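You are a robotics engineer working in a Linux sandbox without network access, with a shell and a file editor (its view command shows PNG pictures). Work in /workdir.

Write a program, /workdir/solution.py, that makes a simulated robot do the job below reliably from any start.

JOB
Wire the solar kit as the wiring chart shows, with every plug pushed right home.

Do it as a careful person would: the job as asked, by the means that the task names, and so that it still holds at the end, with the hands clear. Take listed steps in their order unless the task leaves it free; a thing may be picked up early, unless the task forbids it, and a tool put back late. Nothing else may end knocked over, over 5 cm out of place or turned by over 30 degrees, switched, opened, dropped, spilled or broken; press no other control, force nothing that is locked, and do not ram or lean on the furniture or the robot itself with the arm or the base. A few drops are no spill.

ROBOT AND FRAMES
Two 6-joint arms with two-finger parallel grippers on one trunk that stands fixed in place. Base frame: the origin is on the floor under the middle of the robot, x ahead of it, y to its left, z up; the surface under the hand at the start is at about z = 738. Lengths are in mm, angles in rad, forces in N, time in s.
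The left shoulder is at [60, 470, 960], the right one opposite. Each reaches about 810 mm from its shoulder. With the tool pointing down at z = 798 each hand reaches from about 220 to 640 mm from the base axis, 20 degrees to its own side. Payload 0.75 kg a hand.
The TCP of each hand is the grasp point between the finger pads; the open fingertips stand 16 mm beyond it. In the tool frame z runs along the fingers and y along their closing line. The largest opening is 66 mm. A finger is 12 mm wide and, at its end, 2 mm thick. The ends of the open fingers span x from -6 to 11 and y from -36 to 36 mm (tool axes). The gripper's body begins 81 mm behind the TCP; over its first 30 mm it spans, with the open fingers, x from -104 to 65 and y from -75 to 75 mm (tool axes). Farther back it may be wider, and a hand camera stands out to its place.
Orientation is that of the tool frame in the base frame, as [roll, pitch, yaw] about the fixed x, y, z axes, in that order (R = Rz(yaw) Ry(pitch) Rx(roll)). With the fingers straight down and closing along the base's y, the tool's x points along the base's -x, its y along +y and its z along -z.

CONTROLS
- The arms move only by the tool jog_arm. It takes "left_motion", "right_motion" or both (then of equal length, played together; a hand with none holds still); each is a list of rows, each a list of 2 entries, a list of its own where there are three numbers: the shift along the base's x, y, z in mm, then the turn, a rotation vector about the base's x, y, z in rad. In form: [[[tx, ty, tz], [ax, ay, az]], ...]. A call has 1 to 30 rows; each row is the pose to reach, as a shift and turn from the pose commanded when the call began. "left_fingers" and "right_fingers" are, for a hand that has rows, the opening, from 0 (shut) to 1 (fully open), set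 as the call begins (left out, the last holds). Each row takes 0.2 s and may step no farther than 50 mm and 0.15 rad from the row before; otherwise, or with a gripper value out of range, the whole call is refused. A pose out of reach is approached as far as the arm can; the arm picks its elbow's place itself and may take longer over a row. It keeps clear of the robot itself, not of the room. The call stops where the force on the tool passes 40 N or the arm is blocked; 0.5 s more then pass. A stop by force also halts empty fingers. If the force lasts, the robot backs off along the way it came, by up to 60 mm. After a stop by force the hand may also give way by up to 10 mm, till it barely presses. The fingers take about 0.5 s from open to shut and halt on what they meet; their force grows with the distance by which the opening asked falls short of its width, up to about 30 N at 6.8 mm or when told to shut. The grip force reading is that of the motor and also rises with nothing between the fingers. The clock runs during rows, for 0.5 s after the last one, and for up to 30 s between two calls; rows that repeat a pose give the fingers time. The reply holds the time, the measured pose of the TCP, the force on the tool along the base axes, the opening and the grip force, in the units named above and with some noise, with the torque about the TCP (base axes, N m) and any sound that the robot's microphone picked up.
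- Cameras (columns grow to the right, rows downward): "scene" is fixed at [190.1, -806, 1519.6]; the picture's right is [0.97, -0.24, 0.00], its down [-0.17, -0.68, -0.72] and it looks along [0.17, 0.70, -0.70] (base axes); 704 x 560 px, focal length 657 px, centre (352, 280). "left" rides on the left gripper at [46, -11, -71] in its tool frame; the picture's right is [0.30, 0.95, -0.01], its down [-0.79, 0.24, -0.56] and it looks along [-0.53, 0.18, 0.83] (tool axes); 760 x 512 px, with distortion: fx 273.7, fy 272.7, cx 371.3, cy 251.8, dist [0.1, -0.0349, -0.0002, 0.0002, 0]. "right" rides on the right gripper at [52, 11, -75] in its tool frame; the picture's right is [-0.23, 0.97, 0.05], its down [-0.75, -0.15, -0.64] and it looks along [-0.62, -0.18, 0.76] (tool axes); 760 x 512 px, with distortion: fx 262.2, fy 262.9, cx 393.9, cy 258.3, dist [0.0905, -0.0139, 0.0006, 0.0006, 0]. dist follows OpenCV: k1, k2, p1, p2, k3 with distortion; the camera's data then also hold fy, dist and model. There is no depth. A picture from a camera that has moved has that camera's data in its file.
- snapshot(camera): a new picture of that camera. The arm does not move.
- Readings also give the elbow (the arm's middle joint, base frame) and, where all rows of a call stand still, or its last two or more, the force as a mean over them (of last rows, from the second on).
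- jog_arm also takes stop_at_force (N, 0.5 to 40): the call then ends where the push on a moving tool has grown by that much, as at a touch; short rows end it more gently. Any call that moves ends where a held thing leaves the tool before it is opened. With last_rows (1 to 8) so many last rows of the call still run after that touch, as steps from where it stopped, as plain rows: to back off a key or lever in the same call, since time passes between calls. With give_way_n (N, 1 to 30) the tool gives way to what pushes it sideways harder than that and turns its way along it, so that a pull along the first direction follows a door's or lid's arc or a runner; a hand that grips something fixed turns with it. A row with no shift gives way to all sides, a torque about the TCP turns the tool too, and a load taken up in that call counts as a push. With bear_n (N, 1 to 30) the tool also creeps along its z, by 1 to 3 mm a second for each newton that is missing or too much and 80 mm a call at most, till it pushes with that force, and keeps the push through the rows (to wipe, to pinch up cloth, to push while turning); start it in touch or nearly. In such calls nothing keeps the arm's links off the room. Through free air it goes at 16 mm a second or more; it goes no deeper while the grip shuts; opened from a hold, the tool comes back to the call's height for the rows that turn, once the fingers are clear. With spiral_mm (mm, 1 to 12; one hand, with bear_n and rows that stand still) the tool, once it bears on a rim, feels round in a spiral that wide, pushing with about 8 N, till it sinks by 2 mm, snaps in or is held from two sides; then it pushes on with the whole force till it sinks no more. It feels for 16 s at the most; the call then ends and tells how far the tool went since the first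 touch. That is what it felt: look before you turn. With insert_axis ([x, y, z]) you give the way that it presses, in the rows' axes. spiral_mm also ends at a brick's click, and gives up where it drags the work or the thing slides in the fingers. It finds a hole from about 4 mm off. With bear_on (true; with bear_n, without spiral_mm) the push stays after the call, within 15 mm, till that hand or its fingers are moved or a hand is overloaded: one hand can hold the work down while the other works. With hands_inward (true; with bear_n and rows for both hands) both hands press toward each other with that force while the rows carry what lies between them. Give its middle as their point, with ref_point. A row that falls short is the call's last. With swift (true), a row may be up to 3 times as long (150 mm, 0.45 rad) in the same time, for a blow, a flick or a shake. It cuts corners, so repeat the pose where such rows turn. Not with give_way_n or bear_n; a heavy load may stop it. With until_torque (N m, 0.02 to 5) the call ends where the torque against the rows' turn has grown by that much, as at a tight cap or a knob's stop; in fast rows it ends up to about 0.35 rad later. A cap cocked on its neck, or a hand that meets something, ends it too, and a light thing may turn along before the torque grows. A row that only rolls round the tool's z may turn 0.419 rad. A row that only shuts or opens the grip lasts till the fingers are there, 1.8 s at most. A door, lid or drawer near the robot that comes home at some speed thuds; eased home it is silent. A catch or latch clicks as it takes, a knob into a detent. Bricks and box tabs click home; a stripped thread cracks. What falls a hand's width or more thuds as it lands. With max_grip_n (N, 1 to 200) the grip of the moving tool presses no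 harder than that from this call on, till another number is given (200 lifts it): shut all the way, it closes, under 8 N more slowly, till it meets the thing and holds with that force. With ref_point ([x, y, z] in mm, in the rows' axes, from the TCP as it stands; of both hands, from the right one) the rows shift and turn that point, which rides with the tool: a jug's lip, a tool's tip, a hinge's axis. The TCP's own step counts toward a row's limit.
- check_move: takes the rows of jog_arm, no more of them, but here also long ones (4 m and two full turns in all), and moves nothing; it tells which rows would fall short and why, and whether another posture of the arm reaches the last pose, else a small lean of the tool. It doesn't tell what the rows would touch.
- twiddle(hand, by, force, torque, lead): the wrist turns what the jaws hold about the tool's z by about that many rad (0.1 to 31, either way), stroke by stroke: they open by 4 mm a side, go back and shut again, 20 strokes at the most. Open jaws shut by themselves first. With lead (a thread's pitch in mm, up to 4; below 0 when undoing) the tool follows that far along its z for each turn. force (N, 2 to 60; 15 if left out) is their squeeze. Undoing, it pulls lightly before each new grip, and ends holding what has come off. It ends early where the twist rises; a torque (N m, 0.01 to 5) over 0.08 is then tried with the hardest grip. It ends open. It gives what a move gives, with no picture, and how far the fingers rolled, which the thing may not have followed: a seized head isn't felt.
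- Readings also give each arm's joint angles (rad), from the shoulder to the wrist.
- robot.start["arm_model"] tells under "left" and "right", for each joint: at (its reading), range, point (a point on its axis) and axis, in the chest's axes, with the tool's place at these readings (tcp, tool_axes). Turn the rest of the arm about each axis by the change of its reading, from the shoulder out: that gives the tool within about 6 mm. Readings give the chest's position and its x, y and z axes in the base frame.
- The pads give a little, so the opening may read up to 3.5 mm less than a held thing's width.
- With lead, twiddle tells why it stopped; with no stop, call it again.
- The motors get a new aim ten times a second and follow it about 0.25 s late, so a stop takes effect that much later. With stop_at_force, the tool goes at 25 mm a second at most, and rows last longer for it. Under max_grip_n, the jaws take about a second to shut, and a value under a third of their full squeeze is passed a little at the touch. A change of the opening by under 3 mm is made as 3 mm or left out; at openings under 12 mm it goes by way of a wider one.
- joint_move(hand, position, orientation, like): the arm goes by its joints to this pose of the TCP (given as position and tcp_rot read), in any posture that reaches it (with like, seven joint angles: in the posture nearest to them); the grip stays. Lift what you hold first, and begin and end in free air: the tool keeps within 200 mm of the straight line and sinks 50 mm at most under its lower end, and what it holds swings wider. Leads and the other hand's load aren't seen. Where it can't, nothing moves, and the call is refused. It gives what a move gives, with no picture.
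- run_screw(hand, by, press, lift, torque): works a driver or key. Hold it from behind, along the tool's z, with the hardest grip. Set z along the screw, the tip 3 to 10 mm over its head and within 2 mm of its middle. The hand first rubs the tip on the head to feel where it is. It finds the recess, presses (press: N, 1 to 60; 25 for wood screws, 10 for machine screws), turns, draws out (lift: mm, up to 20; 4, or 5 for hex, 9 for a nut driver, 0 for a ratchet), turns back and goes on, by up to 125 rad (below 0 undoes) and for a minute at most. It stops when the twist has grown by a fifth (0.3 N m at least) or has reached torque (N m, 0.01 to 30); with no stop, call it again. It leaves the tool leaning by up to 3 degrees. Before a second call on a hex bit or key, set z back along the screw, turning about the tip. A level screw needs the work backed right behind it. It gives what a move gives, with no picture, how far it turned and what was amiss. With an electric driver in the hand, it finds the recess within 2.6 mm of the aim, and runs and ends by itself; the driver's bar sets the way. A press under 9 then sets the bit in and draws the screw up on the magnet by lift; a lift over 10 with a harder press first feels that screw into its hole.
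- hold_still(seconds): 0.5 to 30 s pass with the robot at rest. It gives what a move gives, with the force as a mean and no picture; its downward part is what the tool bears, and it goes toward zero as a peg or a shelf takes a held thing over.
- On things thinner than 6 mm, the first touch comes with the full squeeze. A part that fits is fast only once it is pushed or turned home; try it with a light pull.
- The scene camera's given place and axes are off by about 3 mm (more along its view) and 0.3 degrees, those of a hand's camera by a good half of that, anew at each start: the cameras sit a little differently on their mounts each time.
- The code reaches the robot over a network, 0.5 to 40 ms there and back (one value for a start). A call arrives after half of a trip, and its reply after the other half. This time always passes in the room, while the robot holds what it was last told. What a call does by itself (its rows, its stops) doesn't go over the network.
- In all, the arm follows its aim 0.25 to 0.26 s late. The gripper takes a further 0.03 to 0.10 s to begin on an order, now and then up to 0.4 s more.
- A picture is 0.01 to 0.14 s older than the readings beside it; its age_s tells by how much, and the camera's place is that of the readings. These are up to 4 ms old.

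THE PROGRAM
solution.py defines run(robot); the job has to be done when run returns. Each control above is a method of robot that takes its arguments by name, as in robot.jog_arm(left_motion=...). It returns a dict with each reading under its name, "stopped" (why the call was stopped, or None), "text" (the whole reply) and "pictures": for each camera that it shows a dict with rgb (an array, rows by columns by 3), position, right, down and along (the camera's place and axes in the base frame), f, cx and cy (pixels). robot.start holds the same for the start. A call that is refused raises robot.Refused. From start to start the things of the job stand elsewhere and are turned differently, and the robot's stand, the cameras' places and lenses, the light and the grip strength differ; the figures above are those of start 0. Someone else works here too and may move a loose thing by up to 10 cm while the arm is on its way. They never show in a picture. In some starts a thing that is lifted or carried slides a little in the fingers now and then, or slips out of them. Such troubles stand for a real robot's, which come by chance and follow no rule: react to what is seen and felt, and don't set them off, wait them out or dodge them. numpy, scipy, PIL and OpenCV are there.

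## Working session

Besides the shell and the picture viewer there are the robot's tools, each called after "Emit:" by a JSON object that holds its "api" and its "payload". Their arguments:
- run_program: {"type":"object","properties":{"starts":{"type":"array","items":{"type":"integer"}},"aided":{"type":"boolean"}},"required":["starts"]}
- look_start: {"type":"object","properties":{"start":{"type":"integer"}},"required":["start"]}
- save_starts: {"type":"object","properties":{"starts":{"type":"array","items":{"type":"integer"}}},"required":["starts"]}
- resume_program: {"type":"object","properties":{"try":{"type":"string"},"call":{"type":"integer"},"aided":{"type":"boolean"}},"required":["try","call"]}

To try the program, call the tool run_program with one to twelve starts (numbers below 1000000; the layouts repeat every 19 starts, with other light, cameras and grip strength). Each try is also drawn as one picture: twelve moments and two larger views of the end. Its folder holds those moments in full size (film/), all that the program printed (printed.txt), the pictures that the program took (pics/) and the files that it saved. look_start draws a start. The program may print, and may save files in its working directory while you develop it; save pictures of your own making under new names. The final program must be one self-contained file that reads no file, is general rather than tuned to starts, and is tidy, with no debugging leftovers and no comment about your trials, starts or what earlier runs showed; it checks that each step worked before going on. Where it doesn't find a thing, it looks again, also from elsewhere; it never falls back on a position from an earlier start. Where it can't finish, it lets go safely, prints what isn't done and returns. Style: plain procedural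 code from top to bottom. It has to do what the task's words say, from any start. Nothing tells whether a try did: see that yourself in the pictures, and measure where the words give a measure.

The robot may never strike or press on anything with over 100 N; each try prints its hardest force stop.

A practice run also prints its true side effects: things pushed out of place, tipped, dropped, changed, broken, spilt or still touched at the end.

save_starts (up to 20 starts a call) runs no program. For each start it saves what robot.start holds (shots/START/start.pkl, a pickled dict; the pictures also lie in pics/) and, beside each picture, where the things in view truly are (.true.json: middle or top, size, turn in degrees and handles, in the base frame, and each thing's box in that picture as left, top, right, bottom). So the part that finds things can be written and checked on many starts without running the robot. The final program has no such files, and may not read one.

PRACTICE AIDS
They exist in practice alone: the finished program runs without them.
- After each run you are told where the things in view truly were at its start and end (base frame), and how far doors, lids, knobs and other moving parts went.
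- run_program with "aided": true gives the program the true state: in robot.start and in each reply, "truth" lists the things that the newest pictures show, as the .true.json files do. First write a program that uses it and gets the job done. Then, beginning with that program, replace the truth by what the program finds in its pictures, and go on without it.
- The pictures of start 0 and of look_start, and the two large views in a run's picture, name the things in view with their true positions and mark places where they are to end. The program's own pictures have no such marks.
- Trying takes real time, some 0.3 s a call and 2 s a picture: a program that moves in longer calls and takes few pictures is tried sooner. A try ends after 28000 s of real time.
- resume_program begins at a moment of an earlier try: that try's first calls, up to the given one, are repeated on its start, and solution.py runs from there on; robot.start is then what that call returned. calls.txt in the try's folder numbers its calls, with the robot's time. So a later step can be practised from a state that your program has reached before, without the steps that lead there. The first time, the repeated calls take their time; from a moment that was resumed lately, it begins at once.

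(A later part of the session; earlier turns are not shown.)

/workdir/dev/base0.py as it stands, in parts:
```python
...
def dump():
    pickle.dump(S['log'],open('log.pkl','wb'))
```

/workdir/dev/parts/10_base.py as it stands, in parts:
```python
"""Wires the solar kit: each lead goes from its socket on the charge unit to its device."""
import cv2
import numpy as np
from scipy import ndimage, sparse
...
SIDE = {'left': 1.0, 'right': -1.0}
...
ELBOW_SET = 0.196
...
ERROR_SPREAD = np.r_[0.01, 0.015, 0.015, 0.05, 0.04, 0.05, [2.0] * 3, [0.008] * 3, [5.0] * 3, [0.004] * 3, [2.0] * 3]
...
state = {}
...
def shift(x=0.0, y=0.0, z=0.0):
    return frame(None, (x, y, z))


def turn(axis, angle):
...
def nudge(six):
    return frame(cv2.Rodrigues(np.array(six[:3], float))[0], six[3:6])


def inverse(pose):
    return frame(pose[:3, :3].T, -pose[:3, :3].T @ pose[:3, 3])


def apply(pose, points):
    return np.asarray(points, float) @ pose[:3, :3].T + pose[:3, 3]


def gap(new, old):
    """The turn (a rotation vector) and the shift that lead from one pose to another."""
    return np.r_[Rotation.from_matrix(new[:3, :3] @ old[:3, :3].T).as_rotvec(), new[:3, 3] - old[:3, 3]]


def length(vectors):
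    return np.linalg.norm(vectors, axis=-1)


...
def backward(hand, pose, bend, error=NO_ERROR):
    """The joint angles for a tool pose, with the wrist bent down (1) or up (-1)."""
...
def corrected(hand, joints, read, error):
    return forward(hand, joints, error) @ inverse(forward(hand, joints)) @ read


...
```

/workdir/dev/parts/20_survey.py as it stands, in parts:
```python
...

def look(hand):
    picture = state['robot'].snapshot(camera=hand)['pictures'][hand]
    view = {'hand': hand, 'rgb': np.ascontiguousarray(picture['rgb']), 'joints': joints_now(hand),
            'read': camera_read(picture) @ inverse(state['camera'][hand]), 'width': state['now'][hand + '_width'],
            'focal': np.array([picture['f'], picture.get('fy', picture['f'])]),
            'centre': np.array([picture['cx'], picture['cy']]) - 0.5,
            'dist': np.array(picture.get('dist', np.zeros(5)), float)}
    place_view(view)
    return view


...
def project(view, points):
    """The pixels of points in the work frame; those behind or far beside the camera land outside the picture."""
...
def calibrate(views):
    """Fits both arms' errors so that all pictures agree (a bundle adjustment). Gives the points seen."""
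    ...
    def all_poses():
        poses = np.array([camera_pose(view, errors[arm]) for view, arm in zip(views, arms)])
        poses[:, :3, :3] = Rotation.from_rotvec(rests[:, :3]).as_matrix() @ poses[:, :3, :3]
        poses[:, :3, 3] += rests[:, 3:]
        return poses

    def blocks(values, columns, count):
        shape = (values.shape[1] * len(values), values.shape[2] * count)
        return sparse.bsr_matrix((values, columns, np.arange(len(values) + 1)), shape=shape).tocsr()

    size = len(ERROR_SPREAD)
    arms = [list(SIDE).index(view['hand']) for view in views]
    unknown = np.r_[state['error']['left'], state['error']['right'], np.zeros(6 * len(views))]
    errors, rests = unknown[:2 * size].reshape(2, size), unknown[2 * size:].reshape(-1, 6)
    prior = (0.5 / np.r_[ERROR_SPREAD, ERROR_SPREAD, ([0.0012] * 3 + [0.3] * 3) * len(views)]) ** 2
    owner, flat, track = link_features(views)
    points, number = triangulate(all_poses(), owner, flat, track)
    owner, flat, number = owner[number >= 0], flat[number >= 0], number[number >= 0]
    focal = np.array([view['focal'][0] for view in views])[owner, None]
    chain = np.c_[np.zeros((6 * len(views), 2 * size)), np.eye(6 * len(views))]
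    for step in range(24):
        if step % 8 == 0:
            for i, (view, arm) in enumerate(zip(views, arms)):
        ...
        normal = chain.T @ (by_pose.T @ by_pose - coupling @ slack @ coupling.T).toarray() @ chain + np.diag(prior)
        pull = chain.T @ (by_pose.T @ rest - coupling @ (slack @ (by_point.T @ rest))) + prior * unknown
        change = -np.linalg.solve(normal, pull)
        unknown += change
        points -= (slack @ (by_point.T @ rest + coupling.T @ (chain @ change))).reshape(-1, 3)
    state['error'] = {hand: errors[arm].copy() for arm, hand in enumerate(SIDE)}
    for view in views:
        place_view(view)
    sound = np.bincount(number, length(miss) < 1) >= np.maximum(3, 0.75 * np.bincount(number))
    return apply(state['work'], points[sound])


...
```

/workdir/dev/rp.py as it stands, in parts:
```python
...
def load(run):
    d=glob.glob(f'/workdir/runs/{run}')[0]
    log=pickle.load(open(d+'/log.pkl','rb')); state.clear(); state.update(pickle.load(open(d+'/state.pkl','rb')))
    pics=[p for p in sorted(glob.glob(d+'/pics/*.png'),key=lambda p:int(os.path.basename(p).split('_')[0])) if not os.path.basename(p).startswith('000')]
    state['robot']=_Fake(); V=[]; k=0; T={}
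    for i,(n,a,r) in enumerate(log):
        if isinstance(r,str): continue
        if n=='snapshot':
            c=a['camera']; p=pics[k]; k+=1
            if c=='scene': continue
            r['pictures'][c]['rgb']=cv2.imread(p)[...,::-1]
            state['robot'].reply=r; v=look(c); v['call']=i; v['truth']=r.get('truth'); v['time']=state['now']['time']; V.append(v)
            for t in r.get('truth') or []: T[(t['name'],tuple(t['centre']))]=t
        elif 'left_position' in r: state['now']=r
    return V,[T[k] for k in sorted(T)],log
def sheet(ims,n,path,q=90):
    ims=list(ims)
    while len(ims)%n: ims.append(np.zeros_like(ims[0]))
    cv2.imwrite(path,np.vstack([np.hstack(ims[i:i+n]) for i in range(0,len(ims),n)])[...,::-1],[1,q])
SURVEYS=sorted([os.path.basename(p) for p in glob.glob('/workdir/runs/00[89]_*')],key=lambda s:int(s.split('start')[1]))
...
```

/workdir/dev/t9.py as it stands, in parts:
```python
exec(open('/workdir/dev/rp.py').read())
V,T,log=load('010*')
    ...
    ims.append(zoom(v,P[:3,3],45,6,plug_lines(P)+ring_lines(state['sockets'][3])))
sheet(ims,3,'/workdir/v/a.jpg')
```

```bash
cd /workdir; cut -c1-150 runs/015_start0/printed.txt
```

```text
0 [3.9 2.  3.6] [ 2.  1. -3.] [-3.  -2.7  2. ] [ -7.  -9. -12.  -8.  -5.  -1.]
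2 [4.9 1.9 3.7] [4. 1. 1.] [-6.7 -2.8  2.7] [-13.  -9. -16.  -8.   0.  -0.]
4 [4.9 1.8 3.8] [ 5.  1. -2.] [-9.1 -3.7  2.7] [-23.  -8. -21.  -9.  -1.  -7.]
6 [5.3 1.8 3.6] [ 6.  2. -1.] [-12.   -2.6   3.3] [-30.  -9. -22. -14.   1.  -4.]
8 [5.3 1.8 3.6] [ 6.  2. -1.] [-12.9  -4.2   2.8] [-39.  -9. -26. -16.   1.  -5.]
10 [5.7 2.2 3.9] [2. 0. 5.] [-12.9  -4.3   4. ] [-47. -11. -28. -16.   2.   0.]
13 [6.3 1.9 3.9] [ 4. -0.  4.] [-18.2  -4.    4.3] [-59. -12. -32. -19.   4.  -3.]
16 [6.5 1.9 3.9] [ 2. -0.  2.] [-19.5  -5.2   3.1] [-72. -13. -34. -24.   1.  -3.]
19 [7.1 2.1 3.8] [ 5.  1. -2.] [-23.1  -3.7   3.8] [-84. -16. -34. -31.  -0.  -3.]
22 [7.4 2.2 3.8] [2. 3. 3.] [-24.1  -5.3   3.8] [-97. -16. -38. -39.   1.   5.]
25 [9.7 1.9 3.8] [ 5. -2.  3.] [-23.5  -2.1  -0.1] [-106.  -20.  -41.  -32.    6.   -3.]
   #23 ['heard: snap']
28 [10.7  1.9  3.4] [ 5. -0.  3.] [-30.3  -4.9   2.3] [-120.  -20.  -47.  -38.    5.   -4.]
15 [10.9  1.6  3.2] [ 2. -1.  3.] [-18.1  -4.5   4.3] [-68. -14. -36. -17.   2.  -8.]
0 [11.1  1.4  2.8] [ 2. -0.  2.] [-6.  -4.   3.1] [ -6.  -8. -19.   1.   1.  -6.]
-2 [10.8  1.3  2.8] [-0. -6.  2.] [ 5.7  4.2 -4.2] [ 13. -38.  -0.   9.   4.  -6.]
-4 [10.7  1.1  2.8] [ 1. -7.  5.] [ 8.   3.2 -2. ] [ 22. -36.  -1.  17.   8.  -9.]
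-6 [10.4  0.7  2.9] [-5. -5.  9.] [12.5  4.4 -4.9] [ 30. -34.   1.  15.   6.   2.]
-8 [10.4  0.7  2.8] [-2. -5. 10.] [14.2  4.8 -4.8] [ 40. -32.   0.  20.  11.  -0.]
-10 [10.4  0.6  2.8] [-2. -5. 11.] [12.9  4.5 -3.8] [ 49. -31.   2.  24.  12.  -0.]
-12 [10.3  0.4  2.8] [-0. -6.  7.] [15.6  4.6 -5.4] [ 57. -30.   4.  29.  10.  -7.]
-15 [9.9 0.2 2.7] [-2. -2.  8.] [17.6  4.1 -5.5] [ 70. -28.   8.  23.   9.   4.]
-18 [8.3 0.1 2.8] [-5. -4.  2.] [16.5  2.8 -1.7] [ 78. -28.  12.  29.  -1.  -4.]
   #45 ['heard: pop']
-21 [-35.8  36.3  -3.7] [-3. 23. 79.] [ 1.1  0.9 -1.5] [ -3. -24.  -2.   3.   1.   0.]
                                                                                                                                                      
```

```bash
cd /workdir; cat > dev/t10.py <<'EOF'
exec(open('/workdir/dev/rp.py').read())
src=open('/workdir/dev/parts/20_survey.py').read().replace("[0.0012] * 3 + [0.3] * 3","[0.01] * 3 + [3.0] * 3").replace("    sound = np.bincount","    state['rests']=rests.copy(); state['poses']=all_poses()\n    sound = np.bincount")
exec(src)
out={}
for r in sys.argv[1:]:
    V,T,log=load(r); calibrate(V); print(r); D=[]
    for h in SIDE:
        e=state['error'][h]; print(h,e[:6]*1000,e[6:9],e[9:12]*1000,e[12:15],e[15:18]*1000,e[18:]); prev=None
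        for v,p,rest in zip(V,state['poses'],state['rests']):
            if v['hand']!=h: continue
            tool=p@inverse(state['camera'][h]@nudge(e[15:])); b=1 if v['joints'][4]+e[4]>0 else -1
            dq=backward(h,tool,b,e)-backward(h,inverse(state['work'])@v['tool'],b,e)
            print(v['joints'],(dq*1000).round(1),(rest*[1000,1000,1000,1,1,1]).round(1), np.sign(v['joints']-prev).astype(int) if prev is not None else ''); prev=v['joints']
EOF
python3 dev/t10.py 008_start0 009_start12
```

```text
008_start0
left [ -0.64  -7.3   -4.55  28.72 -29.47  10.22] [-0.2  -0.56 -0.49] [ 1.13 -4.13  0.41] [-1.    0.97 -1.14] [-0.69  1.32  0.78] [ 0.29 -0.89 -1.19]
[-0.04 -0.39  2.14  0.    1.31 -0.04] [-0.9 -1.2  0.2  0.5 -1.3  1.1] [-0.6 -2.2  2.2  0.   0.1  0.1] 
[ 0.55 -0.28  2.1  -0.1   1.2   0.58] [ 2.6 -1.2  1.6 -3.2 -1.9  3.1] [ 1.3 -2.7 -0.4 -0.3 -0.2 -0.2] [ 1  1 -1 -1 -1  1]
[ 0.85  0.07  1.74 -0.04  1.26  0.44] [-1.7 -5.   4.6 -2.7  0.2  4.3] [ 1.2 -1.8  5.4 -0.2  1.5  0.4] [ 1  1 -1  1  1 -1]
[ 1.06  0.46  1.16 -0.15  1.44  1.07] [ 0.2 -5.2  9.1 -2.5 -4.8  0.1] [ 0.5 -2.5 -0.8 -0.4  1.2 -0.3] [ 1  1 -1 -1  1  1]
[ 1.1   0.41  1.71 -0.6   0.6   1.02] [-0.4 -1.2 -3.9 10.1 12.5 -2.5] [ 3.6  6.4  9.2 -0.2  0.3  1.3] [ 1 -1  1 -1 -1 -1]
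[ 1.11  0.29  1.88 -0.73  0.98  1.79] [ 0.9  2.7 -6.1  2.3 -0.  -6.9] [-0.2  0.9 -5.4  0.1 -1.5  0.4] [ 1 -1  1 -1  1  1]
[ 0.4  -0.26  2.45  0.24  0.54 -0.48] [-3.3  1.8 -2.3 -0.6  5.  -2.6] [ 2.3  3.4 -0.4  0.4  0.7  0.1] [-1 -1  1  1 -1 -1]
[ 0.12 -0.33  2.36 -0.06  0.96  0.3 ] [ -1.7   0.8   0.9   5.5  -6.1 -10.8] [-3.4 -3.8 -6.6  0.4  0.1 -0.4] [-1 -1 -1 -1  1  1]
[ 0.75  0.08  2.38 -0.85  0.25  1.06] [ -2.   -5.6   1.1  21.4  10.  -19.8] [ 5.2  2.9  6.2 -0.3  1.6  1.1] [ 1  1  1 -1 -1  1]
[ 1.19  0.68  1.51 -0.92  0.95  1.8 ] [ 1.  -2.4  5.2  0.3 -1.8 -2.7] [ 2.8  1.7 -3.9 -1.   0.9 -0.2] [ 1  1 -1 -1  1  1]
[ 1.17  0.55  1.86 -1.09  0.96  2.15] [  1.8   5.1 -10.4   7.1   4.   -6.7] [ 0.6  1.9  1.1  0.  -2.3 -0.1] [-1 -1  1 -1  1  1]
[ 1.07  0.42  2.12  1.66 -0.61 -0.92] [ 1.1 -1.5  1.9 -1.3 -1.2 -1.3] [ 2.3 -1.4 -2.4 -0.4  0.4  0.2] [-1 -1  1  1 -1 -1]
[ 0.95  0.28  2.49  1.34 -0.71 -0.49] [ 2.2  3.8 -3.   1.3 -3.8 -0.7] [ 2.2 -2.4 -0.1  0.3 -0.7 -0.5] [-1 -1  1 -1 -1  1]
[ 0.43  0.08  2.85  0.59 -0.68 -0.17] [ 8.3 11.4 -6.   9.  -8.1  4.1] [-1.4 -2.4  4.1  1.4 -1.7 -1.1] [-1 -1  1 -1  1  1]
[-0.03 -0.49  2.3  -0.01  1.14 -0.07] [-1.2 -1.   5.   1.9 -7.7 -1.5] [-1.3 -3.8  0.3 -0.1  0.  -1.3] [-1 -1 -1 -1  1  1]
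right [ -4.37  -6.37 -10.35  25.33   1.97 -67.34] [ 0.64 -0.4  -0.38] [ 1.62  4.13 -2.8 ] [ 0.99 -0.96  1.14] [ 0.84  0.52 -0.2 ] [ 0.09 -0.07 -0.56]
[-0.04 -0.39  2.14  0.    1.32 -0.04] [-0.5  1.5 -6.2 -0.7  6.8  0.3] [-0.6  2.1 -0.5  0.4 -0.2  1.6] 
[ 0.55 -0.29  2.1  -0.1   1.19  0.58] [-3.9 -0.1 -0.7  2.6  3.5 -5.6] [-0.1  3.4  0.8  0.1 -0.9  0.4] [ 1  1 -1 -1 -1  1]
[ 0.86  0.06  1.74 -0.04  1.26  0.44] [-2.1 -4.   4.4 -1.  -3.2  1.3] [ 1.5 -2.5 -3.2  0.1 -1.1  0.1] [ 1  1 -1  1  1 -1]
[ 1.07  0.46  1.15 -0.15  1.44  1.08] [-1.5 -3.9 11.2  0.8 -7.4 -2.7] [ 0.1  0.6  2.1  0.  -1.3 -1.4] [ 1  1 -1 -1  1  1]
[ 1.1   0.41  1.71 -0.6   0.6   1.02] [-2.2  2.8 -2.7  0.8  0.   1.4] [ 0.9  1.1 -3.8  1.1  0.2 -0.5] [ 1 -1  1 -1 -1 -1]
[ 1.11  0.29  1.88 -0.74  0.98  1.81] [-1.7  3.1 -4.6  0.2 -3.4 -7.7] [ 0.1  0.5  6.4  1.   0.9 -0.1] [ 1 -1  1 -1  1  1]
[ 0.41 -0.25  2.45  0.23  0.55 -0.47] [-1.4 -0.3 -0.6  2.5  3.5 -4.9] [-0.2  1.9  2.3 -0.1 -0.3  0.2] [-1 -1  1  1 -1 -1]
[ 0.12 -0.33  2.36 -0.06  0.96  0.31] [-1.2 -3.8  3.7  2.7 -3.1 -6. ] [ 1.8 -2.9  3.7 -0.8 -0.3 -0.2] [-1 -1 -1 -1  1  1]
[ 0.64  0.16  2.28 -0.21  0.18  0.26] [ 0.6 -3.1  3.5  1.1  2.3  1.4] [-0.6  2.8 -1.8 -1.2 -0.5  0.2] [ 1  1 -1 -1 -1 -1]
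[ 1.18  0.65  1.57 -0.97  0.8   1.79] [-1.1 -1.5  2.1  3.7 -2.5 -4.3] [-0.4  3.2  1.5 -0.1 -0.6  0.1] [ 1  1 -1 -1  1  1]
[ 1.12  0.54  1.89 -1.21  0.81  2.16] [-0.6  4.  -8.3  3.4 -0.7 -2. ] [ 3.8  0.6 -1.3  1.   2.   0. ] [-1 -1  1 -1  1  1]
[ 0.99  0.43  2.11  1.48 -0.5  -0.88] [ 1.1 -1.1  0.4 -0.2  1.4 -1.5] [-0.   0.3  3.1 -0.5  0.3  0.3] [-1 -1  1  1 -1 -1]
[ 0.79  0.31  2.43  1.02 -0.62 -0.41] [ 1.9  3.6 -3.1  2.4 -1.8  2.4] [ 1.8 -0.4 -2.4  0.3  1.  -0.5] [-1 -1  1 -1 -1  1]
[ 0.24  0.16  2.64  0.2  -0.55 -0.04] [  7.5  -2.1   4.9  23.7  -7.2 -15.1] [-4.4 -3.5 -5.9 -1.2  0.3  0.1] [-1 -1  1 -1  1  1]
[-0.03 -0.5   2.31 -0.01  1.1   0.02] [ 2.2 -0.  -1.  -1.6 -0.6  0.5] [-1.5 -1.6  2.1  0.3  0.2  0.3] [-1 -1 -1 -1  1  1]
009_start12
left [ -6.58  -7.98  -4.49  38.07  54.05 -59.35] [ 0.53 -0.23 -0.3 ] [0.5  6.14 4.21] [1.57 0.65 0.3 ] [0.9  0.45 0.81] [-0.09 -0.59 -0.88]
[-0.04 -0.39  2.14  0.    1.31 -0.04] [ 2.1 -3.3  2.  -2.8 -0.8  4.1] [ 2.7 -1.8  1.6 -0.6 -0.3  0.1] 
[ 0.55 -0.28  2.09 -0.1   1.2   0.58] [ 4.8 -2.6  5.  -2.6 -5.8  4.8] [-0.2 -4.1 -0.9 -0.9 -0.6 -0.9] [ 1  1 -1 -1 -1  1]
[ 0.85  0.07  1.74 -0.04  1.26  0.44] [-4.8 -8.3 10.9  2.5 -6.9 -2.6] [-4.8 -1.1  2.8 -0.3  2.4 -0.2] [ 1  1 -1  1  1 -1]
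[ 1.07  0.46  1.16 -0.15  1.44  1.07] [-0.7 -4.5  7.5  1.1 -5.3 -3. ] [-2.2 -0.1 -2.9 -0.3  1.  -0. ] [ 1  1 -1 -1  1  1]
[ 1.1   0.41  1.7  -0.6   0.6   1.02] [-1.1  1.2 -1.2 -2.3  2.6  4.6] [ 0.9 -0.3  5.1  0.7  0.2 -0.2] [ 1 -1  1 -1 -1 -1]
[ 1.11  0.29  1.88 -0.74  0.98  1.8 ] [-1.4  6.1 -5.9  0.2 -3.1 -5. ] [ 0.1  1.2 -4.3  1.1 -1.3 -1. ] [ 1 -1  1 -1  1  1]
[ 0.4  -0.25  2.45  0.24  0.55 -0.49] [ -7.4  -1.8  -0.1   8.7   3.8 -13.4] [-2.9  0.8 -0.8  0.3  1.2  0.5] [-1 -1  1  1 -1 -1]
[ 0.12 -0.33  2.36 -0.06  0.96  0.31] [ 7.3  6.1 -3.3 -2.6 -0.8  3.6] [ 2.1  1.6 -4.9  1.  -1.4 -0.5] [-1 -1 -1 -1  1  1]
[ 0.71  0.07  2.35 -0.49  0.18  0.67] [ -2.9  -4.9   0.9  16.1   5.1 -15.7] [ 0.3  2.5  2.7 -0.2  1.1  1.1] [ 1  1 -1 -1 -1  1]
[ 1.2   0.65  1.54 -0.92  0.83  1.82] [-1.1  0.2 -2.6  7.2  1.  -9.7] [ 2.6  4.5 -1.6  0.1  0.1  0.3] [ 1  1 -1 -1  1  1]
[ 1.17  0.52  1.88 -1.11  0.85  2.17] [ -0.7   6.8 -10.6   2.7   1.1  -1.7] [-2.3 -0.1  2.2  1.2 -2.3 -0.6] [-1 -1  1 -1  1  1]
[ 1.06  0.39  2.12  1.63 -0.64 -0.92] [ 0.1  1.9 -3.3 -2.6  3.6  2.8] [-4.2  0.6 -2.3  0.2 -1.4  0. ] [-1 -1  1  1 -1 -1]
[ 0.9   0.25  2.48  1.24 -0.73 -0.47] [  5.4  -8.6   0.3  30.9   1.8 -26.7] [ 5.4  6.3  4.9 -1.8  0.2  1.7] [-1 -1  1 -1 -1  1]
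[ 0.34  0.04  2.78  0.45 -0.63 -0.13] [-11.2   5.2   3.7 -24.5  -6.6  14.3] [-0.  -0.6 -2.  -0.3  1.9 -1.2] [-1 -1  1 -1  1  1]
[-0.03 -0.51  2.3  -0.03  1.06  0.01] [ 5.9  1.6 -4.7 -6.3  4.9  8.1] [ 4.1  2.   0.6  0.4 -0.6  1. ] [-1 -1 -1 -1  1  1]
right [-0.67 -0.    5.63  8.19  7.04 -1.07] [-0.05 -1.09  0.88] [-1.23 -6.14 -0.43] [-1.57 -0.66 -0.31] [ 0.07 -1.05 -0.73] [ 0.15 -0.45  0.77]
[-0.04 -0.39  2.14  0.    1.31 -0.04] [-3.9  0.6  0.2  1.8 -1.4 -1.1] [ 1.7 -0.7 -3.1  0.2 -0.6 -0.2] 
[ 0.55 -0.28  2.1  -0.1   1.19  0.58] [ 0.6 -2.1  3.1 -1.5 -1.7  2.3] [-0.5 -1.4 -1.1 -0.5 -0.3 -0.4] [ 1  1 -1 -1 -1  1]
[ 0.85  0.07  1.74 -0.04  1.26  0.43] [ 1.1 -5.8  8.4 -2.4 -2.1  4.1] [-1.5 -1.4 -2.4 -1.4 -1.3 -0.3] [ 1  1 -1  1  1 -1]
[ 1.07  0.47  1.15 -0.15  1.44  1.08] [ 2.8 -4.4  9.2 -3.1 -5.3  0.9] [-0.9 -2.9  2.9 -1.4 -0.5 -0.7] [ 1  1 -1 -1  1  1]
[ 1.1   0.41  1.7  -0.6   0.6   1.01] [ 0.8  2.8 -7.1  4.6  8.9 -2.4] [-3.3  2.  -3.9  0.1  0.9  0.5] [ 1 -1  1 -1 -1 -1]
[ 1.11  0.29  1.88 -0.74  0.98  1.8 ] [ 0.1  2.4 -2.9 -2.1 -0.9 -1.6] [-0.4 -1.5  3.1  0.5  0.7 -0.2] [ 1 -1  1 -1  1  1]
[ 0.4  -0.25  2.45  0.25  0.55 -0.49] [ 3.2 -0.3 -2.  -7.7  2.   9.9] [-2.3  0.1 -0.8  0.   0.5  0.5] [-1 -1  1  1 -1 -1]
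[ 0.12 -0.33  2.36 -0.06  0.96  0.31] [-2.   0.9  3.9  3.9 -8.6 -8.1] [ 2.9 -3.2  4.7  0.  -0.2 -1.2] [-1 -1 -1 -1  1  1]
[ 0.67  0.09  2.32 -0.31  0.23  0.41] [ 1.4 -3.1 -1.9 -4.2 10.2  6.1] [-4.3  2.  -2.9 -0.3 -0.2  1.2] [ 1  1 -1 -1 -1  1]
[ 1.18  0.64  1.53 -0.87  0.86  1.72] [-0.6 -2.5  4.4  0.6 -3.  -4.5] [-2.   1.6  4.4 -0.3 -1.   0. ] [ 1  1 -1 -1  1  1]
[ 1.14  0.51  1.87 -1.09  0.86  2.07] [-0.7  3.3 -4.9 -0.5 -1.3 -0.9] [ 1.6 -0.4  1.1  0.8  1.1 -0.3] [-1 -1  1 -1  0  1]
[ 1.02  0.38  2.11  1.67 -0.55 -1.03] [-1.8 -1.8 -0.8  2.2  2.5 -7.8] [-1.1  0.2  3.5  0.5 -0.1  0.8] [-1 -1  1  1 -1 -1]
[ 0.85  0.24  2.46  1.24 -0.64 -0.56] [-0.1 -1.6 -3.   9.3  1.2 -7.3] [ 1.   0.8 -3.3  0.5  0.5  0.8] [-1 -1  1 -1 -1  1]
[ 0.29  0.05  2.73  0.42 -0.55 -0.19] [  7.6  -0.6  -2.9  28.2   2.8 -18.1] [-3.1  2.2 -6.8  0.2  0.7  0.2] [-1 -1  1 -1  1  1]
[-0.04 -0.5   2.28  0.    1.11 -0.05] [-4.3  1.6  1.1  3.6 -3.9 -3.6] [ 2.6 -1.4 -1.7  0.5 -0.5 -0.6] [-1 -1 -1 -1  1  1]
```

```bash
cd /workdir; cat > dev/t10.py <<'EOF'
exec(open('/workdir/dev/rp.py').read())
src=open('/workdir/dev/parts/20_survey.py').read().replace("[0.0012] * 3 + [0.3] * 3","[0.02] * 3 + [6.0] * 3").replace("    sound = np.bincount","    state['rests']=rests.copy(); state['poses']=all_poses(); state['n']=np.bincount(owner,length(miss)<1); state['med']=np.median(length(miss))\n    sound = np.bincount")
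exec(src)
for r in sys.argv[1:]:
    V,T,log=load(r); calibrate(V); print(r,state['n'],state['med'])
    pickle.dump(dict(poses=state['poses'],n=state['n'],camera=state['camera'],V=[{k:v[k] for k in ('hand','joints','read')}|{'age':log[v['call']][2]['pictures'][v['hand']].get('age_s')} for v in V]),open(f'/workdir/dev/free_{r}.pkl','wb'))
EOF
(python3 dev/t10.py 008_start0 009_start12 008_start2 & python3 dev/t10.py 008_start10 009_start1 009_start3; wait)
cat > dev/t11.py <<'EOF'
exec(open('/workdir/dev/rp.py').read())
def grav(h,q):
    # potential of simple point masses
    def U(q):
        s=-SIDE[h]; A=turn('y',q[1]+ELBOW_SET); B=A@shift(z=305.85)@turn('y',q[2]-ELBOW_SET-np.pi/2); C=B@shift(300)@turn('x',s*q[3])@turn('y',q[4])@turn('x',s*q[5])
        return 9.81e-3*(0.8*apply(A,[0,0,200])[2]+0.75*apply(B,[190,0,0])[2]+0.7*apply(C,[90,0,10])[2])
    return np.array([(U(q+d)-U(q))*1e5 for d in 1e-5*np.eye(6)])
for f in sorted(glob.glob('/workdir/dev/free_*.pkl')):
    d=pickle.load(open(f,'rb')); V=d['V']; prev={}
    for v in V:
        v['g']=grav(v['hand'],v['joints']); v['dir']=np.tanh((v['joints']-prev.get(v['hand'],v['joints']))/.02); prev[v['hand']]=v['joints']
    feats={'none':lambda v:np.zeros((0,6)),'grav':lambda v:np.diag(v['g']/[1,6,3,.5,.5,.07]),'gsign':lambda v:np.diag(np.tanh(v['g']/[1,1,1,.05,.05,.01])),'dir':lambda v:np.diag(v['dir']),
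           'sin':lambda v:np.r_[np.diag(np.sin(v['joints'])),np.diag(np.cos(v['joints']))],'lin':lambda v:np.diag(v['joints']-[.5,0,2,0,0,0])}
    print(f)
    for names in (['none'],['grav'],['gsign'],['dir'],['sin'],['dir','grav'],['dir','gsign'],['dir','sin']):
        F=[np.vstack([feats[n](v) for n in names]) for v in V]; m=len(F[0])
        def res(x,raw=False):
            R=[]
            for v,p,Fi,n in zip(V,d['poses'],F,d['n']):
                a=v['hand']=='right'; y=x[7+a*(21+m):7+(a+1)*(21+m)]; e=y[:21]*ERROR_SPREAD; e[:6]+=y[21:]@Fi*.01
                c=nudge(x[:6]*[.01,.01,.01,5,5,5])@corrected(v['hand'],v['joints'],v['read'],e)@d['camera'][v['hand']]@nudge(e[15:]); c[:3,3]*=1+x[6]*.01
                if n>40: R.append(gap(c,p)*[1000,1000,1000,3,3,3])
            return np.array(R) if raw else np.r_[np.ravel(R),x]
        s=least_squares(res,np.zeros(7+2*(21+m)),max_nfev=4); R=res(s.x,True)
        print('  ',names,'rot %.2f pos %.2f'%(R[:,:3].std(),R[:,3:].std()/3),(s.x[28:28+m]*10).round(1),(s.x[49+m:]*10).round(1))
EOF
python3 dev/t11.py
```

```text
008_start10 [ 88. 170. 212. 212. 287. 140. 239. 120.  61. 169. 197. 174. 175.  82. 116. 164. 235. 284. 157. 224.  51.  15. 100.  74. 156.  71.  98.  25.   5. 173.] 0.23296549618186593
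009_start1 [ 76.  53.  77. 202. 228. 140.  99. 123.  61.  77. 146. 187. 151.  58.  85.  39. 173. 188.  94. 131.  36.  20.  73.  98. 168.  91. 105.   9.   8.  68.] 0.24802718411681401
009_start3 [ 62. 130.  99. 175. 189. 196.  74.  91.  43. 141. 188. 193. 182.  97. 154. 104.  86. 194.  58. 137.  14.  12.  61. 184. 214. 147. 173. 107.   9. 130.] 0.2328909205811635
008_start0 [ 38. 109.  62. 146. 186. 182.  50.  98.  23. 163. 203. 233. 110. 169. 137.  96. 119. 114.  48.  90.  13.  14.  40. 173. 154. 157. 150.  91.  16.  89.] 0.273301338165629
009_start12 [ 36. 150.  39. 175. 150. 161.  70.  85.  25. 149. 209. 208. 144. 121. 101. 121. 106. 133.  76.  79.  32.   5.  17.  94. 140. 105. 113.  38.  25. 134.] 0.2387734187341514
008_start2 [ 37. 232.  37.  61.  42.  99.  29.  55.  20. 275. 103. 189.  54. 208. 107. 125.  13.  57.   7.  55.  14.  24.  26. 144. 145. 158. 147.  11. 198.] 0.2529775255595671
/workdir/dev/free_008_start0.pkl
   ['none'] rot 2.66 pos 0.62 [] []
   ['grav'] rot 2.49 pos 0.61 [-0.   0.7  6.6  3.  -7.4  1. ] [-0.  -1.2 -4.8  0.4 -5.  -2.7]
   ['gsign'] rot 2.51 pos 0.61 [ 0.   3.5  2.5 -1.3 -3.3 -0.4] [ 0.  -5.8 -2.5 -1.  -2.7 -1.8]
   ['dir'] rot 2.01 pos 0.56 [-1.3 -0.9 -1.8 -2.3 -3.  -2.9] [-0.5 -0.7 -1.9 -1.7 -2.6 -1.3]
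   ['sin'] rot 1.97 pos 0.59 [ -5.1  -1.3 -10.3  -2.7   2.3   3.1  -2.6  -1.8   6.4  -1.2  16.7   7.8] [ -5.7  -2.6 -10.7  -1.5  -0.5  -0.   -1.7   8.    7.7  -1.1   3.9   3.3]
   ['dir', 'grav'] rot 1.94 pos 0.53 [-0.8 -1.1 -2.4 -2.8 -2.3 -3.   0.  -0.1 10.3  3.1 -3.7 11.1] [ -0.4  -0.8  -1.9  -1.9  -2.9  -1.4  -0.   -1.6  -3.8   1.2   0.4 -11.9]
   ['dir', 'gsign'] rot 1.91 pos 0.55 [-1.  -0.8 -1.7 -2.3 -2.6 -3.7 -0.   2.   3.3 -0.4 -1.  11.4] [ -0.5  -0.7  -2.   -2.   -2.5  -1.6   0.   -4.3  -1.6  -0.1  -0.9 -14.5]
   ['dir', 'sin'] rot 1.43 pos 0.43 [  0.   -1.6  -3.8   0.6  -0.6  -4.2   1.3   7.4 -11.2  -4.1   4.7   7.1  -5.4   9.3   1.9  -5.5  20.7   3.3] [-0.4 -1.2 -2.1 -2.2 -3.5 -1.3 -2.4 -0.1 -8.2  0.2  1.8  0.1 -2.4  6.4  6.1 -3.4 -1.   0.4]
/workdir/dev/free_008_start10.pkl
   ['none'] rot 2.34 pos 0.48 [] []
   ['grav'] rot 2.25 pos 0.46 [-0.  -3.  -2.6  5.3 -1.1 -6.7] [-0.  -4.2 -2.9 -0.5 -3.1  6.3]
   ['gsign'] rot 2.29 pos 0.47 [  0.   -4.9 -12.9   0.1  -1.8  -0.9] [ 0.  -3.6  1.  -0.9 -1.3  4.4]
   ['dir'] rot 1.91 pos 0.42 [-0.5 -0.7 -1.6 -1.4 -2.3 -1.9] [-0.5 -0.2 -1.  -1.5 -1.7 -1.9]
   ['sin'] rot 2.05 pos 0.44 [-1.5 -1.2 -4.7 -0.5 -1.9 -1.7  0.6  0.6  4.8  1.1  1.7  0.8] [-3.7 -5.4 -2.9 -2.4 -1.5  1.2 -1.4  3.3 11.1 -6.   6.8  6.4]
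   ['dir', 'grav'] rot 1.74 pos 0.40 [ -0.6  -1.1  -1.7  -1.7  -2.7  -2.2  -0.   -4.7  -4.3   4.4   2.1 -24. ] [-0.4 -0.4 -1.  -1.3 -1.8 -2.1 -0.  -3.6 -6.4 -2.7 -0.5 12. ]
   ['dir', 'gsign'] rot 1.77 pos 0.42 [ -0.6  -0.8  -1.6  -1.8  -2.2  -2.4   0.   -5.2 -13.9   0.4  -0.3  -6.5] [-0.6 -0.2 -1.1 -1.  -1.9 -2.3  0.   3.9  0.2 -1.6 -0.7 13.9]
   ['dir', 'sin'] rot 1.56 pos 0.38 [-1.3 -1.5 -1.8 -2.3 -3.2 -2.2  2.9  1.4 -1.   1.8  0.8 -2.2 -0.4  1.2  5.5  0.6 -1.1 -4.4] [-0.4 -0.4 -0.9 -0.4 -1.8 -2.6 -0.8 -2.7 -4.  -0.6  0.3  5.1 -4.4  1.8  8.9 -7.4  3.8  3.8]
/workdir/dev/free_008_start2.pkl
   ['none'] rot 1.18 pos 0.48 [] []
   ['grav'] rot 1.05 pos 0.44 [ 0.  -6.4 -2.7  5.4  0.4 -0.5] [ 0.  -0.7  1.4  1.9 -1.  -6.1]
   ['gsign'] rot 1.13 pos 0.47 [-0.   6.4 -1.8  1.6  0.6  4.6] [ 0.  -0.1 -0.1  0.6 -0.3 -2.1]
   ['dir'] rot 0.95 pos 0.46 [-0.9  0.1  0.8  0.8  2.3 -0.8] [-0.1 -0.6 -0.7 -0.9 -0.5 -1.1]
   ['sin'] rot 0.86 pos 0.38 [ 1.1 14.2  0.2 -2.  10.5 -0.1 -5.5 -8.5 -6.8 -3.5 -2.2  5.3] [ 0.3  1.5 -0.1 -0.2  0.7 -0.4  3.  -1.5 -0.9  3.   3.   1.7]
   ['dir', 'grav'] rot 0.91 pos 0.40 [ 0.2  0.4  2.2  0.1  3.1 -1.  -0.  -9.  -5.4  3.5 -5.  -0.1] [ 0.1 -0.6 -0.7 -1.3 -0.3 -1.1 -0.  -0.9  2.4  2.8 -1.1 -1.2]
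   ['dir', 'gsign'] rot 0.89 pos 0.45 [-1.2  0.7  1.6  1.3  2.1 -0.3  0.   7.5 -1.   2.4 -0.7  4.9] [ 0.  -0.6 -0.6 -1.3 -0.4 -1.1 -0.  -1.6  2.7  1.2 -0.4 -0.2]
   ['dir', 'sin'] rot 0.73 pos 0.34 [  0.2   1.1   3.5   1.9   1.5  -1.5  -0.8  10.    2.6  -5.9  10.4  -2.   -4.7 -11.3  -0.5   0.7  -0.6  -1. ] [ 0.  -0.5 -0.6 -0.9 -0.2 -1.2  1.7  2.4  1.3  0.9  0.7  0.8  1.6 -0.8 -1.   1.9  2.6  0.1]
/workdir/dev/free_009_start1.pkl
   ['none'] rot 1.21 pos 0.47 [] []
   ['grav'] rot 1.11 pos 0.46 [ 0.  -0.9  1.1 -3.5 -2.2 -2.9] [ 0.  -4.  -2.  -0.4 -2.3 -6.1]
   ['gsign'] rot 1.18 pos 0.46 [ 0.  -3.5  0.2 -0.  -0.1 -0.7] [ -0.  -13.9  -0.8  -0.3  -0.3  -2.3]
   ['dir'] rot 1.18 pos 0.45 [ 0.1  0.4 -0.1 -0.4 -0.7 -0.3] [-0.4  0.1 -0.2 -0.2 -0.3 -0.4]
   ['sin'] rot 0.94 pos 0.40 [ 0.4 -6.9  1.5 -2.4 -4.4  0.7  1.4  1.6  6.5 -4.   3.7  1.4] [ 1.7  2.1 -6.6  0.6 -0.7  1.5 -1.2  9.8  4.4 -1.5  2.4  0.9]
   ['dir', 'grav'] rot 1.10 pos 0.44 [ 0.1  0.4 -0.2 -0.2 -0.5 -0.5 -0.  -0.6  2.4 -4.2 -0.7 -2.1] [-0.1  0.   0.  -0.3 -0.2 -0.5  0.  -4.1 -2.5 -0.4 -1.7 -3.1]
   ['dir', 'gsign'] rot 1.16 pos 0.45 [ 0.   0.4 -0.2 -0.3 -0.7 -0.3 -0.  -1.3  0.1  0.1  0.3 -0.5] [ -0.4   0.   -0.3  -0.1  -0.3  -0.3  -0.  -13.7  -1.   -0.3   0.2  -1.3]
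   ['dir', 'sin'] rot 0.92 pos 0.38 [ 0.4  0.4 -0.3  0.2  0.1  0.1  0.1 -6.1  1.4 -2.9 -4.6  1.1  2.8  2.2  4.8 -4.9  3.1  3.3] [-0.5 -0.1 -0.1 -0.4 -0.1 -1.1  4.1  3.5 -6.2  0.9  0.4  2.  -2.3  9.6  3.3 -1.7  2.3 -1.5]
/workdir/dev/free_009_start12.pkl
   ['none'] rot 2.22 pos 0.55 [] []
   ['grav'] rot 1.99 pos 0.53 [ 0.  -0.1 -1.2  1.9 -6.7  5.9] [ 0.  -4.4  2.3  3.1 -6.2  8.8]
   ['gsign'] rot 2.07 pos 0.54 [-0.   0.3  2.4 -0.1 -1.8  3. ] [ 0.  -2.9 -1.   1.6 -0.7 28.2]
   ['dir'] rot 1.65 pos 0.40 [-0.3 -3.2 -4.5 -1.5 -3.7 -1.7] [-0.8 -1.3 -2.1 -1.  -2.4 -1.5]
   ['sin'] rot 1.59 pos 0.55 [-10.4  -3.3  -2.   -2.9  -3.   -0.6  -9.6   7.2   7.6  -1.8   8.1   3.1] [-2.6 -2.2 -0.4 -2.4 -4.1 -0.6 -2.3  1.3  5.9  0.3  5.5  2.1]
   ['dir', 'grav'] rot 1.53 pos 0.40 [ -0.4  -3.2  -4.6  -1.4  -4.5  -1.7  -0.   -0.8  -2.5   2.7   3.  -10.4] [-0.5 -1.5 -2.  -1.3 -2.3 -1.5  0.  -4.8 -0.4  3.1 -1.5  6.1]
   ['dir', 'gsign'] rot 1.49 pos 0.39 [-0.6 -3.4 -4.9 -1.1 -4.1 -2.3 -0.  -0.1  0.1 -1.2  1.  -6.3] [-1.  -1.3 -2.  -0.8 -2.4 -1.4 -0.  -4.8 -2.4  1.5  1.  23.7]
   ['dir', 'sin'] rot 1.30 pos 0.38 [-0.1 -3.1 -4.2 -0.9 -2.1 -2.  -4.3 -1.7  1.8 -2.1 -1.5  1.7 -8.3  5.5  5.1 -4.1  5.9  0.6] [-1.  -1.5 -2.1 -0.2 -2.  -2.1  2.2  0.4  1.4 -2.7 -1.6  1.3 -4.8  2.9  4.5 -2.8  3.  -0.7]
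/workdir/dev/free_009_start3.pkl
   ['none'] rot 1.36 pos 0.34 [] []
   ['grav'] rot 1.24 pos 0.34 [  0.   -0.7  -1.5   1.8  -0.6 -16.6] [ 0.  -2.8 -0.7 -5.3 -2.3 -0.5]
   ['gsign'] rot 1.27 pos 0.34 [ 0.   1.9 -2.2 -1.6 -1.1 -5.8] [ 0.  -4.8  3.2 -1.2 -0.7 -1.2]
   ['dir'] rot 1.24 pos 0.33 [-0.4 -0.5 -0.9 -1.3 -0.8 -0.5] [ 0.2 -0.1 -0.3 -0.6 -0.8 -0. ]
   ['sin'] rot 1.17 pos 0.33 [-1.9 -1.9 -2.9 -3.7 -0.7 -1.3  1.5  2.3  2.8 -1.1  1.4  1.6] [ 3.  -0.6 -0.2 -0.3 -1.   0.8  5.3  4.3  3.7 -2.   2.5  0.2]
   ['dir', 'grav'] rot 1.10 pos 0.33 [ -0.4  -0.5  -0.9  -1.4  -0.8  -0.7   0.   -0.3  -2.1   2.8   0.5 -16.6] [ 0.5 -0.2 -0.4 -0.3 -0.7 -0.3  0.  -3.5 -1.2 -5.  -1.7 -3.2]
   ['dir', 'gsign'] rot 1.14 pos 0.32 [-0.2 -0.5 -1.  -1.  -0.8 -1.3  0.   0.8 -1.7 -1.3 -0.6 -9.1] [ 0.3 -0.1 -0.4 -0.5 -0.8 -0.1  0.  -4.1  2.4 -1.  -0.6 -1.6]
   ['dir', 'sin'] rot 1.11 pos 0.30 [-0.5 -0.7 -1.1 -0.8 -0.8 -0.1 -1.2 -1.8 -2.3 -2.9 -0.7 -2.   1.1  3.9  2.5 -1.4  0.4  0.2] [ 0.7 -0.4 -0.5 -0.5 -0.9 -0.4  2.2 -0.3  0.6  0.1 -0.9  1.3  5.4  4.6  4.5 -1.5  1.5  0.2]
```

```bash
cd /workdir; python3 - <<'EOF'
import pickle,glob,numpy as np
for f in sorted(glob.glob('dev/free_*.pkl')):
    d=pickle.load(open(f,'rb')); print(f,[v['age'] for v in d['V']][::3])
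log=pickle.load(open('runs/008_start0/log.pkl','rb'))
print(log[2][2]['text'], log[2][2]['pictures'], log[2][2].keys())
EOF
```

```text
dev/free_008_start0.pkl [0.133, 0.108, 0.14, 0.133, 0.108, 0.107, 0.126, 0.123, 0.136, 0.135]
dev/free_008_start10.pkl [0.109, 0.113, 0.114, 0.113, 0.114, 0.128, 0.117, 0.118, 0.121, 0.119]
dev/free_008_start2.pkl [0.041, 0.032, 0.036, 0.05, 0.051, 0.033, 0.047, 0.053, 0.049, 0.042]
dev/free_009_start1.pkl [0.033, 0.02, 0.046, 0.034, 0.024, 0.028, 0.022, 0.048, 0.043, 0.02]
dev/free_009_start12.pkl [0.131, 0.114, 0.113, 0.101, 0.121, 0.111, 0.118, 0.115, 0.116, 0.132]
dev/free_009_start3.pkl [0.025, 0.034, 0.052, 0.034, 0.049, 0.046, 0.044, 0.056, 0.05, 0.039]
taken {'left': {'position': array([ 260.7,  470. , 1074.7]), 'right': array([-0.2964,  0.955 , -0.0139]), 'down': array([0.7411, 0.2391, 0.6274]), 'along': array([ 0.6025,  0.1757, -0.7785]), 'f': 273.7, 'cx': 371.3, 'cy': 251.8, 'fy': 272.7, 'dist': array([ 0.1   , -0.0349, -0.0002,  0.0002,  0.    ]), 'model': 'radial', 'age_s': 0.133}} dict_keys(['stopped', 'text', 'taken', 'truth', 'pictures'])
```

```bash
cd /workdir; python3 - <<'EOF'
s=open('dev/parts/20_survey.py').read()
s=s.replace("def look(hand):\n","def look(hand):\n    \"\"\"A picture from a hand's camera, taken once the arm has come to rest.\"\"\"\n    time.sleep(0.25)\n")
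open('dev/parts/20_survey.py','w').write(s)
s=open('dev/parts/10_base.py').read()
s=s.replace("import cv2\n","import time\n\nimport cv2\n",1)
open('dev/parts/10_base.py','w').write(s)
EOF
cat > dev/parts/30_plugs.py <<'EOF'


# ---------------------------------------------------------------- finding the plugs

def in_sight(view, points):
    """Tells which points are in the picture and not behind a finger."""
    tool = inverse(view['tool'])
    eye = apply(tool, view['pose'][:3, 3])
    line = apply(tool, points) - eye
    near = eye + line * ((eye[0] + 0.31 * eye[2] - 12) / np.maximum(-line[..., 0] - 0.31 * line[..., 2], 1e-6))[..., None]
    far = eye + line * ((eye[0] - 0.2 * eye[2] + 5) / np.maximum(-line[..., 0] + 0.2 * line[..., 2], 1e-6))[..., None]
    clear = (near[..., 2] > 22) & (far[..., 2] > 22) | (np.maximum(abs(near[..., 1]), abs(far[..., 1])) < view['width'] / 2 - 2.5)
    pixels = project(view, points)
    return clear & (pixels > 1).all(-1) & (pixels < np.array(view['rgb'].shape[1::-1]) - 2).all(-1)


def sample(view, points):
    pixels = project(view, points).astype(np.float32)
    return cv2.remap(view['rgb'], pixels, None, cv2.INTER_LINEAR, borderMode=cv2.BORDER_REPLICATE)
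EOF
cat > dev/t12.py <<'EOF'
exec(open('/workdir/dev/rp.py').read())
import warnings; warnings.simplefilter('ignore')
X,Y=np.meshgrid(np.arange(30,-330,-1.5),np.arange(570,-660,-1.5),indexing='ij'); G=np.dstack([X,Y,X*0+6])
ims=[]
for r in SURVEYS:
    V,T,log=load(r); V=V[:16]
    S=np.array([np.where(in_sight(v,G)[...,None],sample(v,G),np.nan) for v in V])
    im=np.nan_to_num(np.nanmedian(S,0)).astype(np.uint8); cv2.putText(im,r,(3,14),0,.5,(0,255,0),1); ims.append(im)
sheet(ims,2,'/workdir/v/a.jpg')
EOF
python3 dev/t12.py
```

```text
(no output)
```

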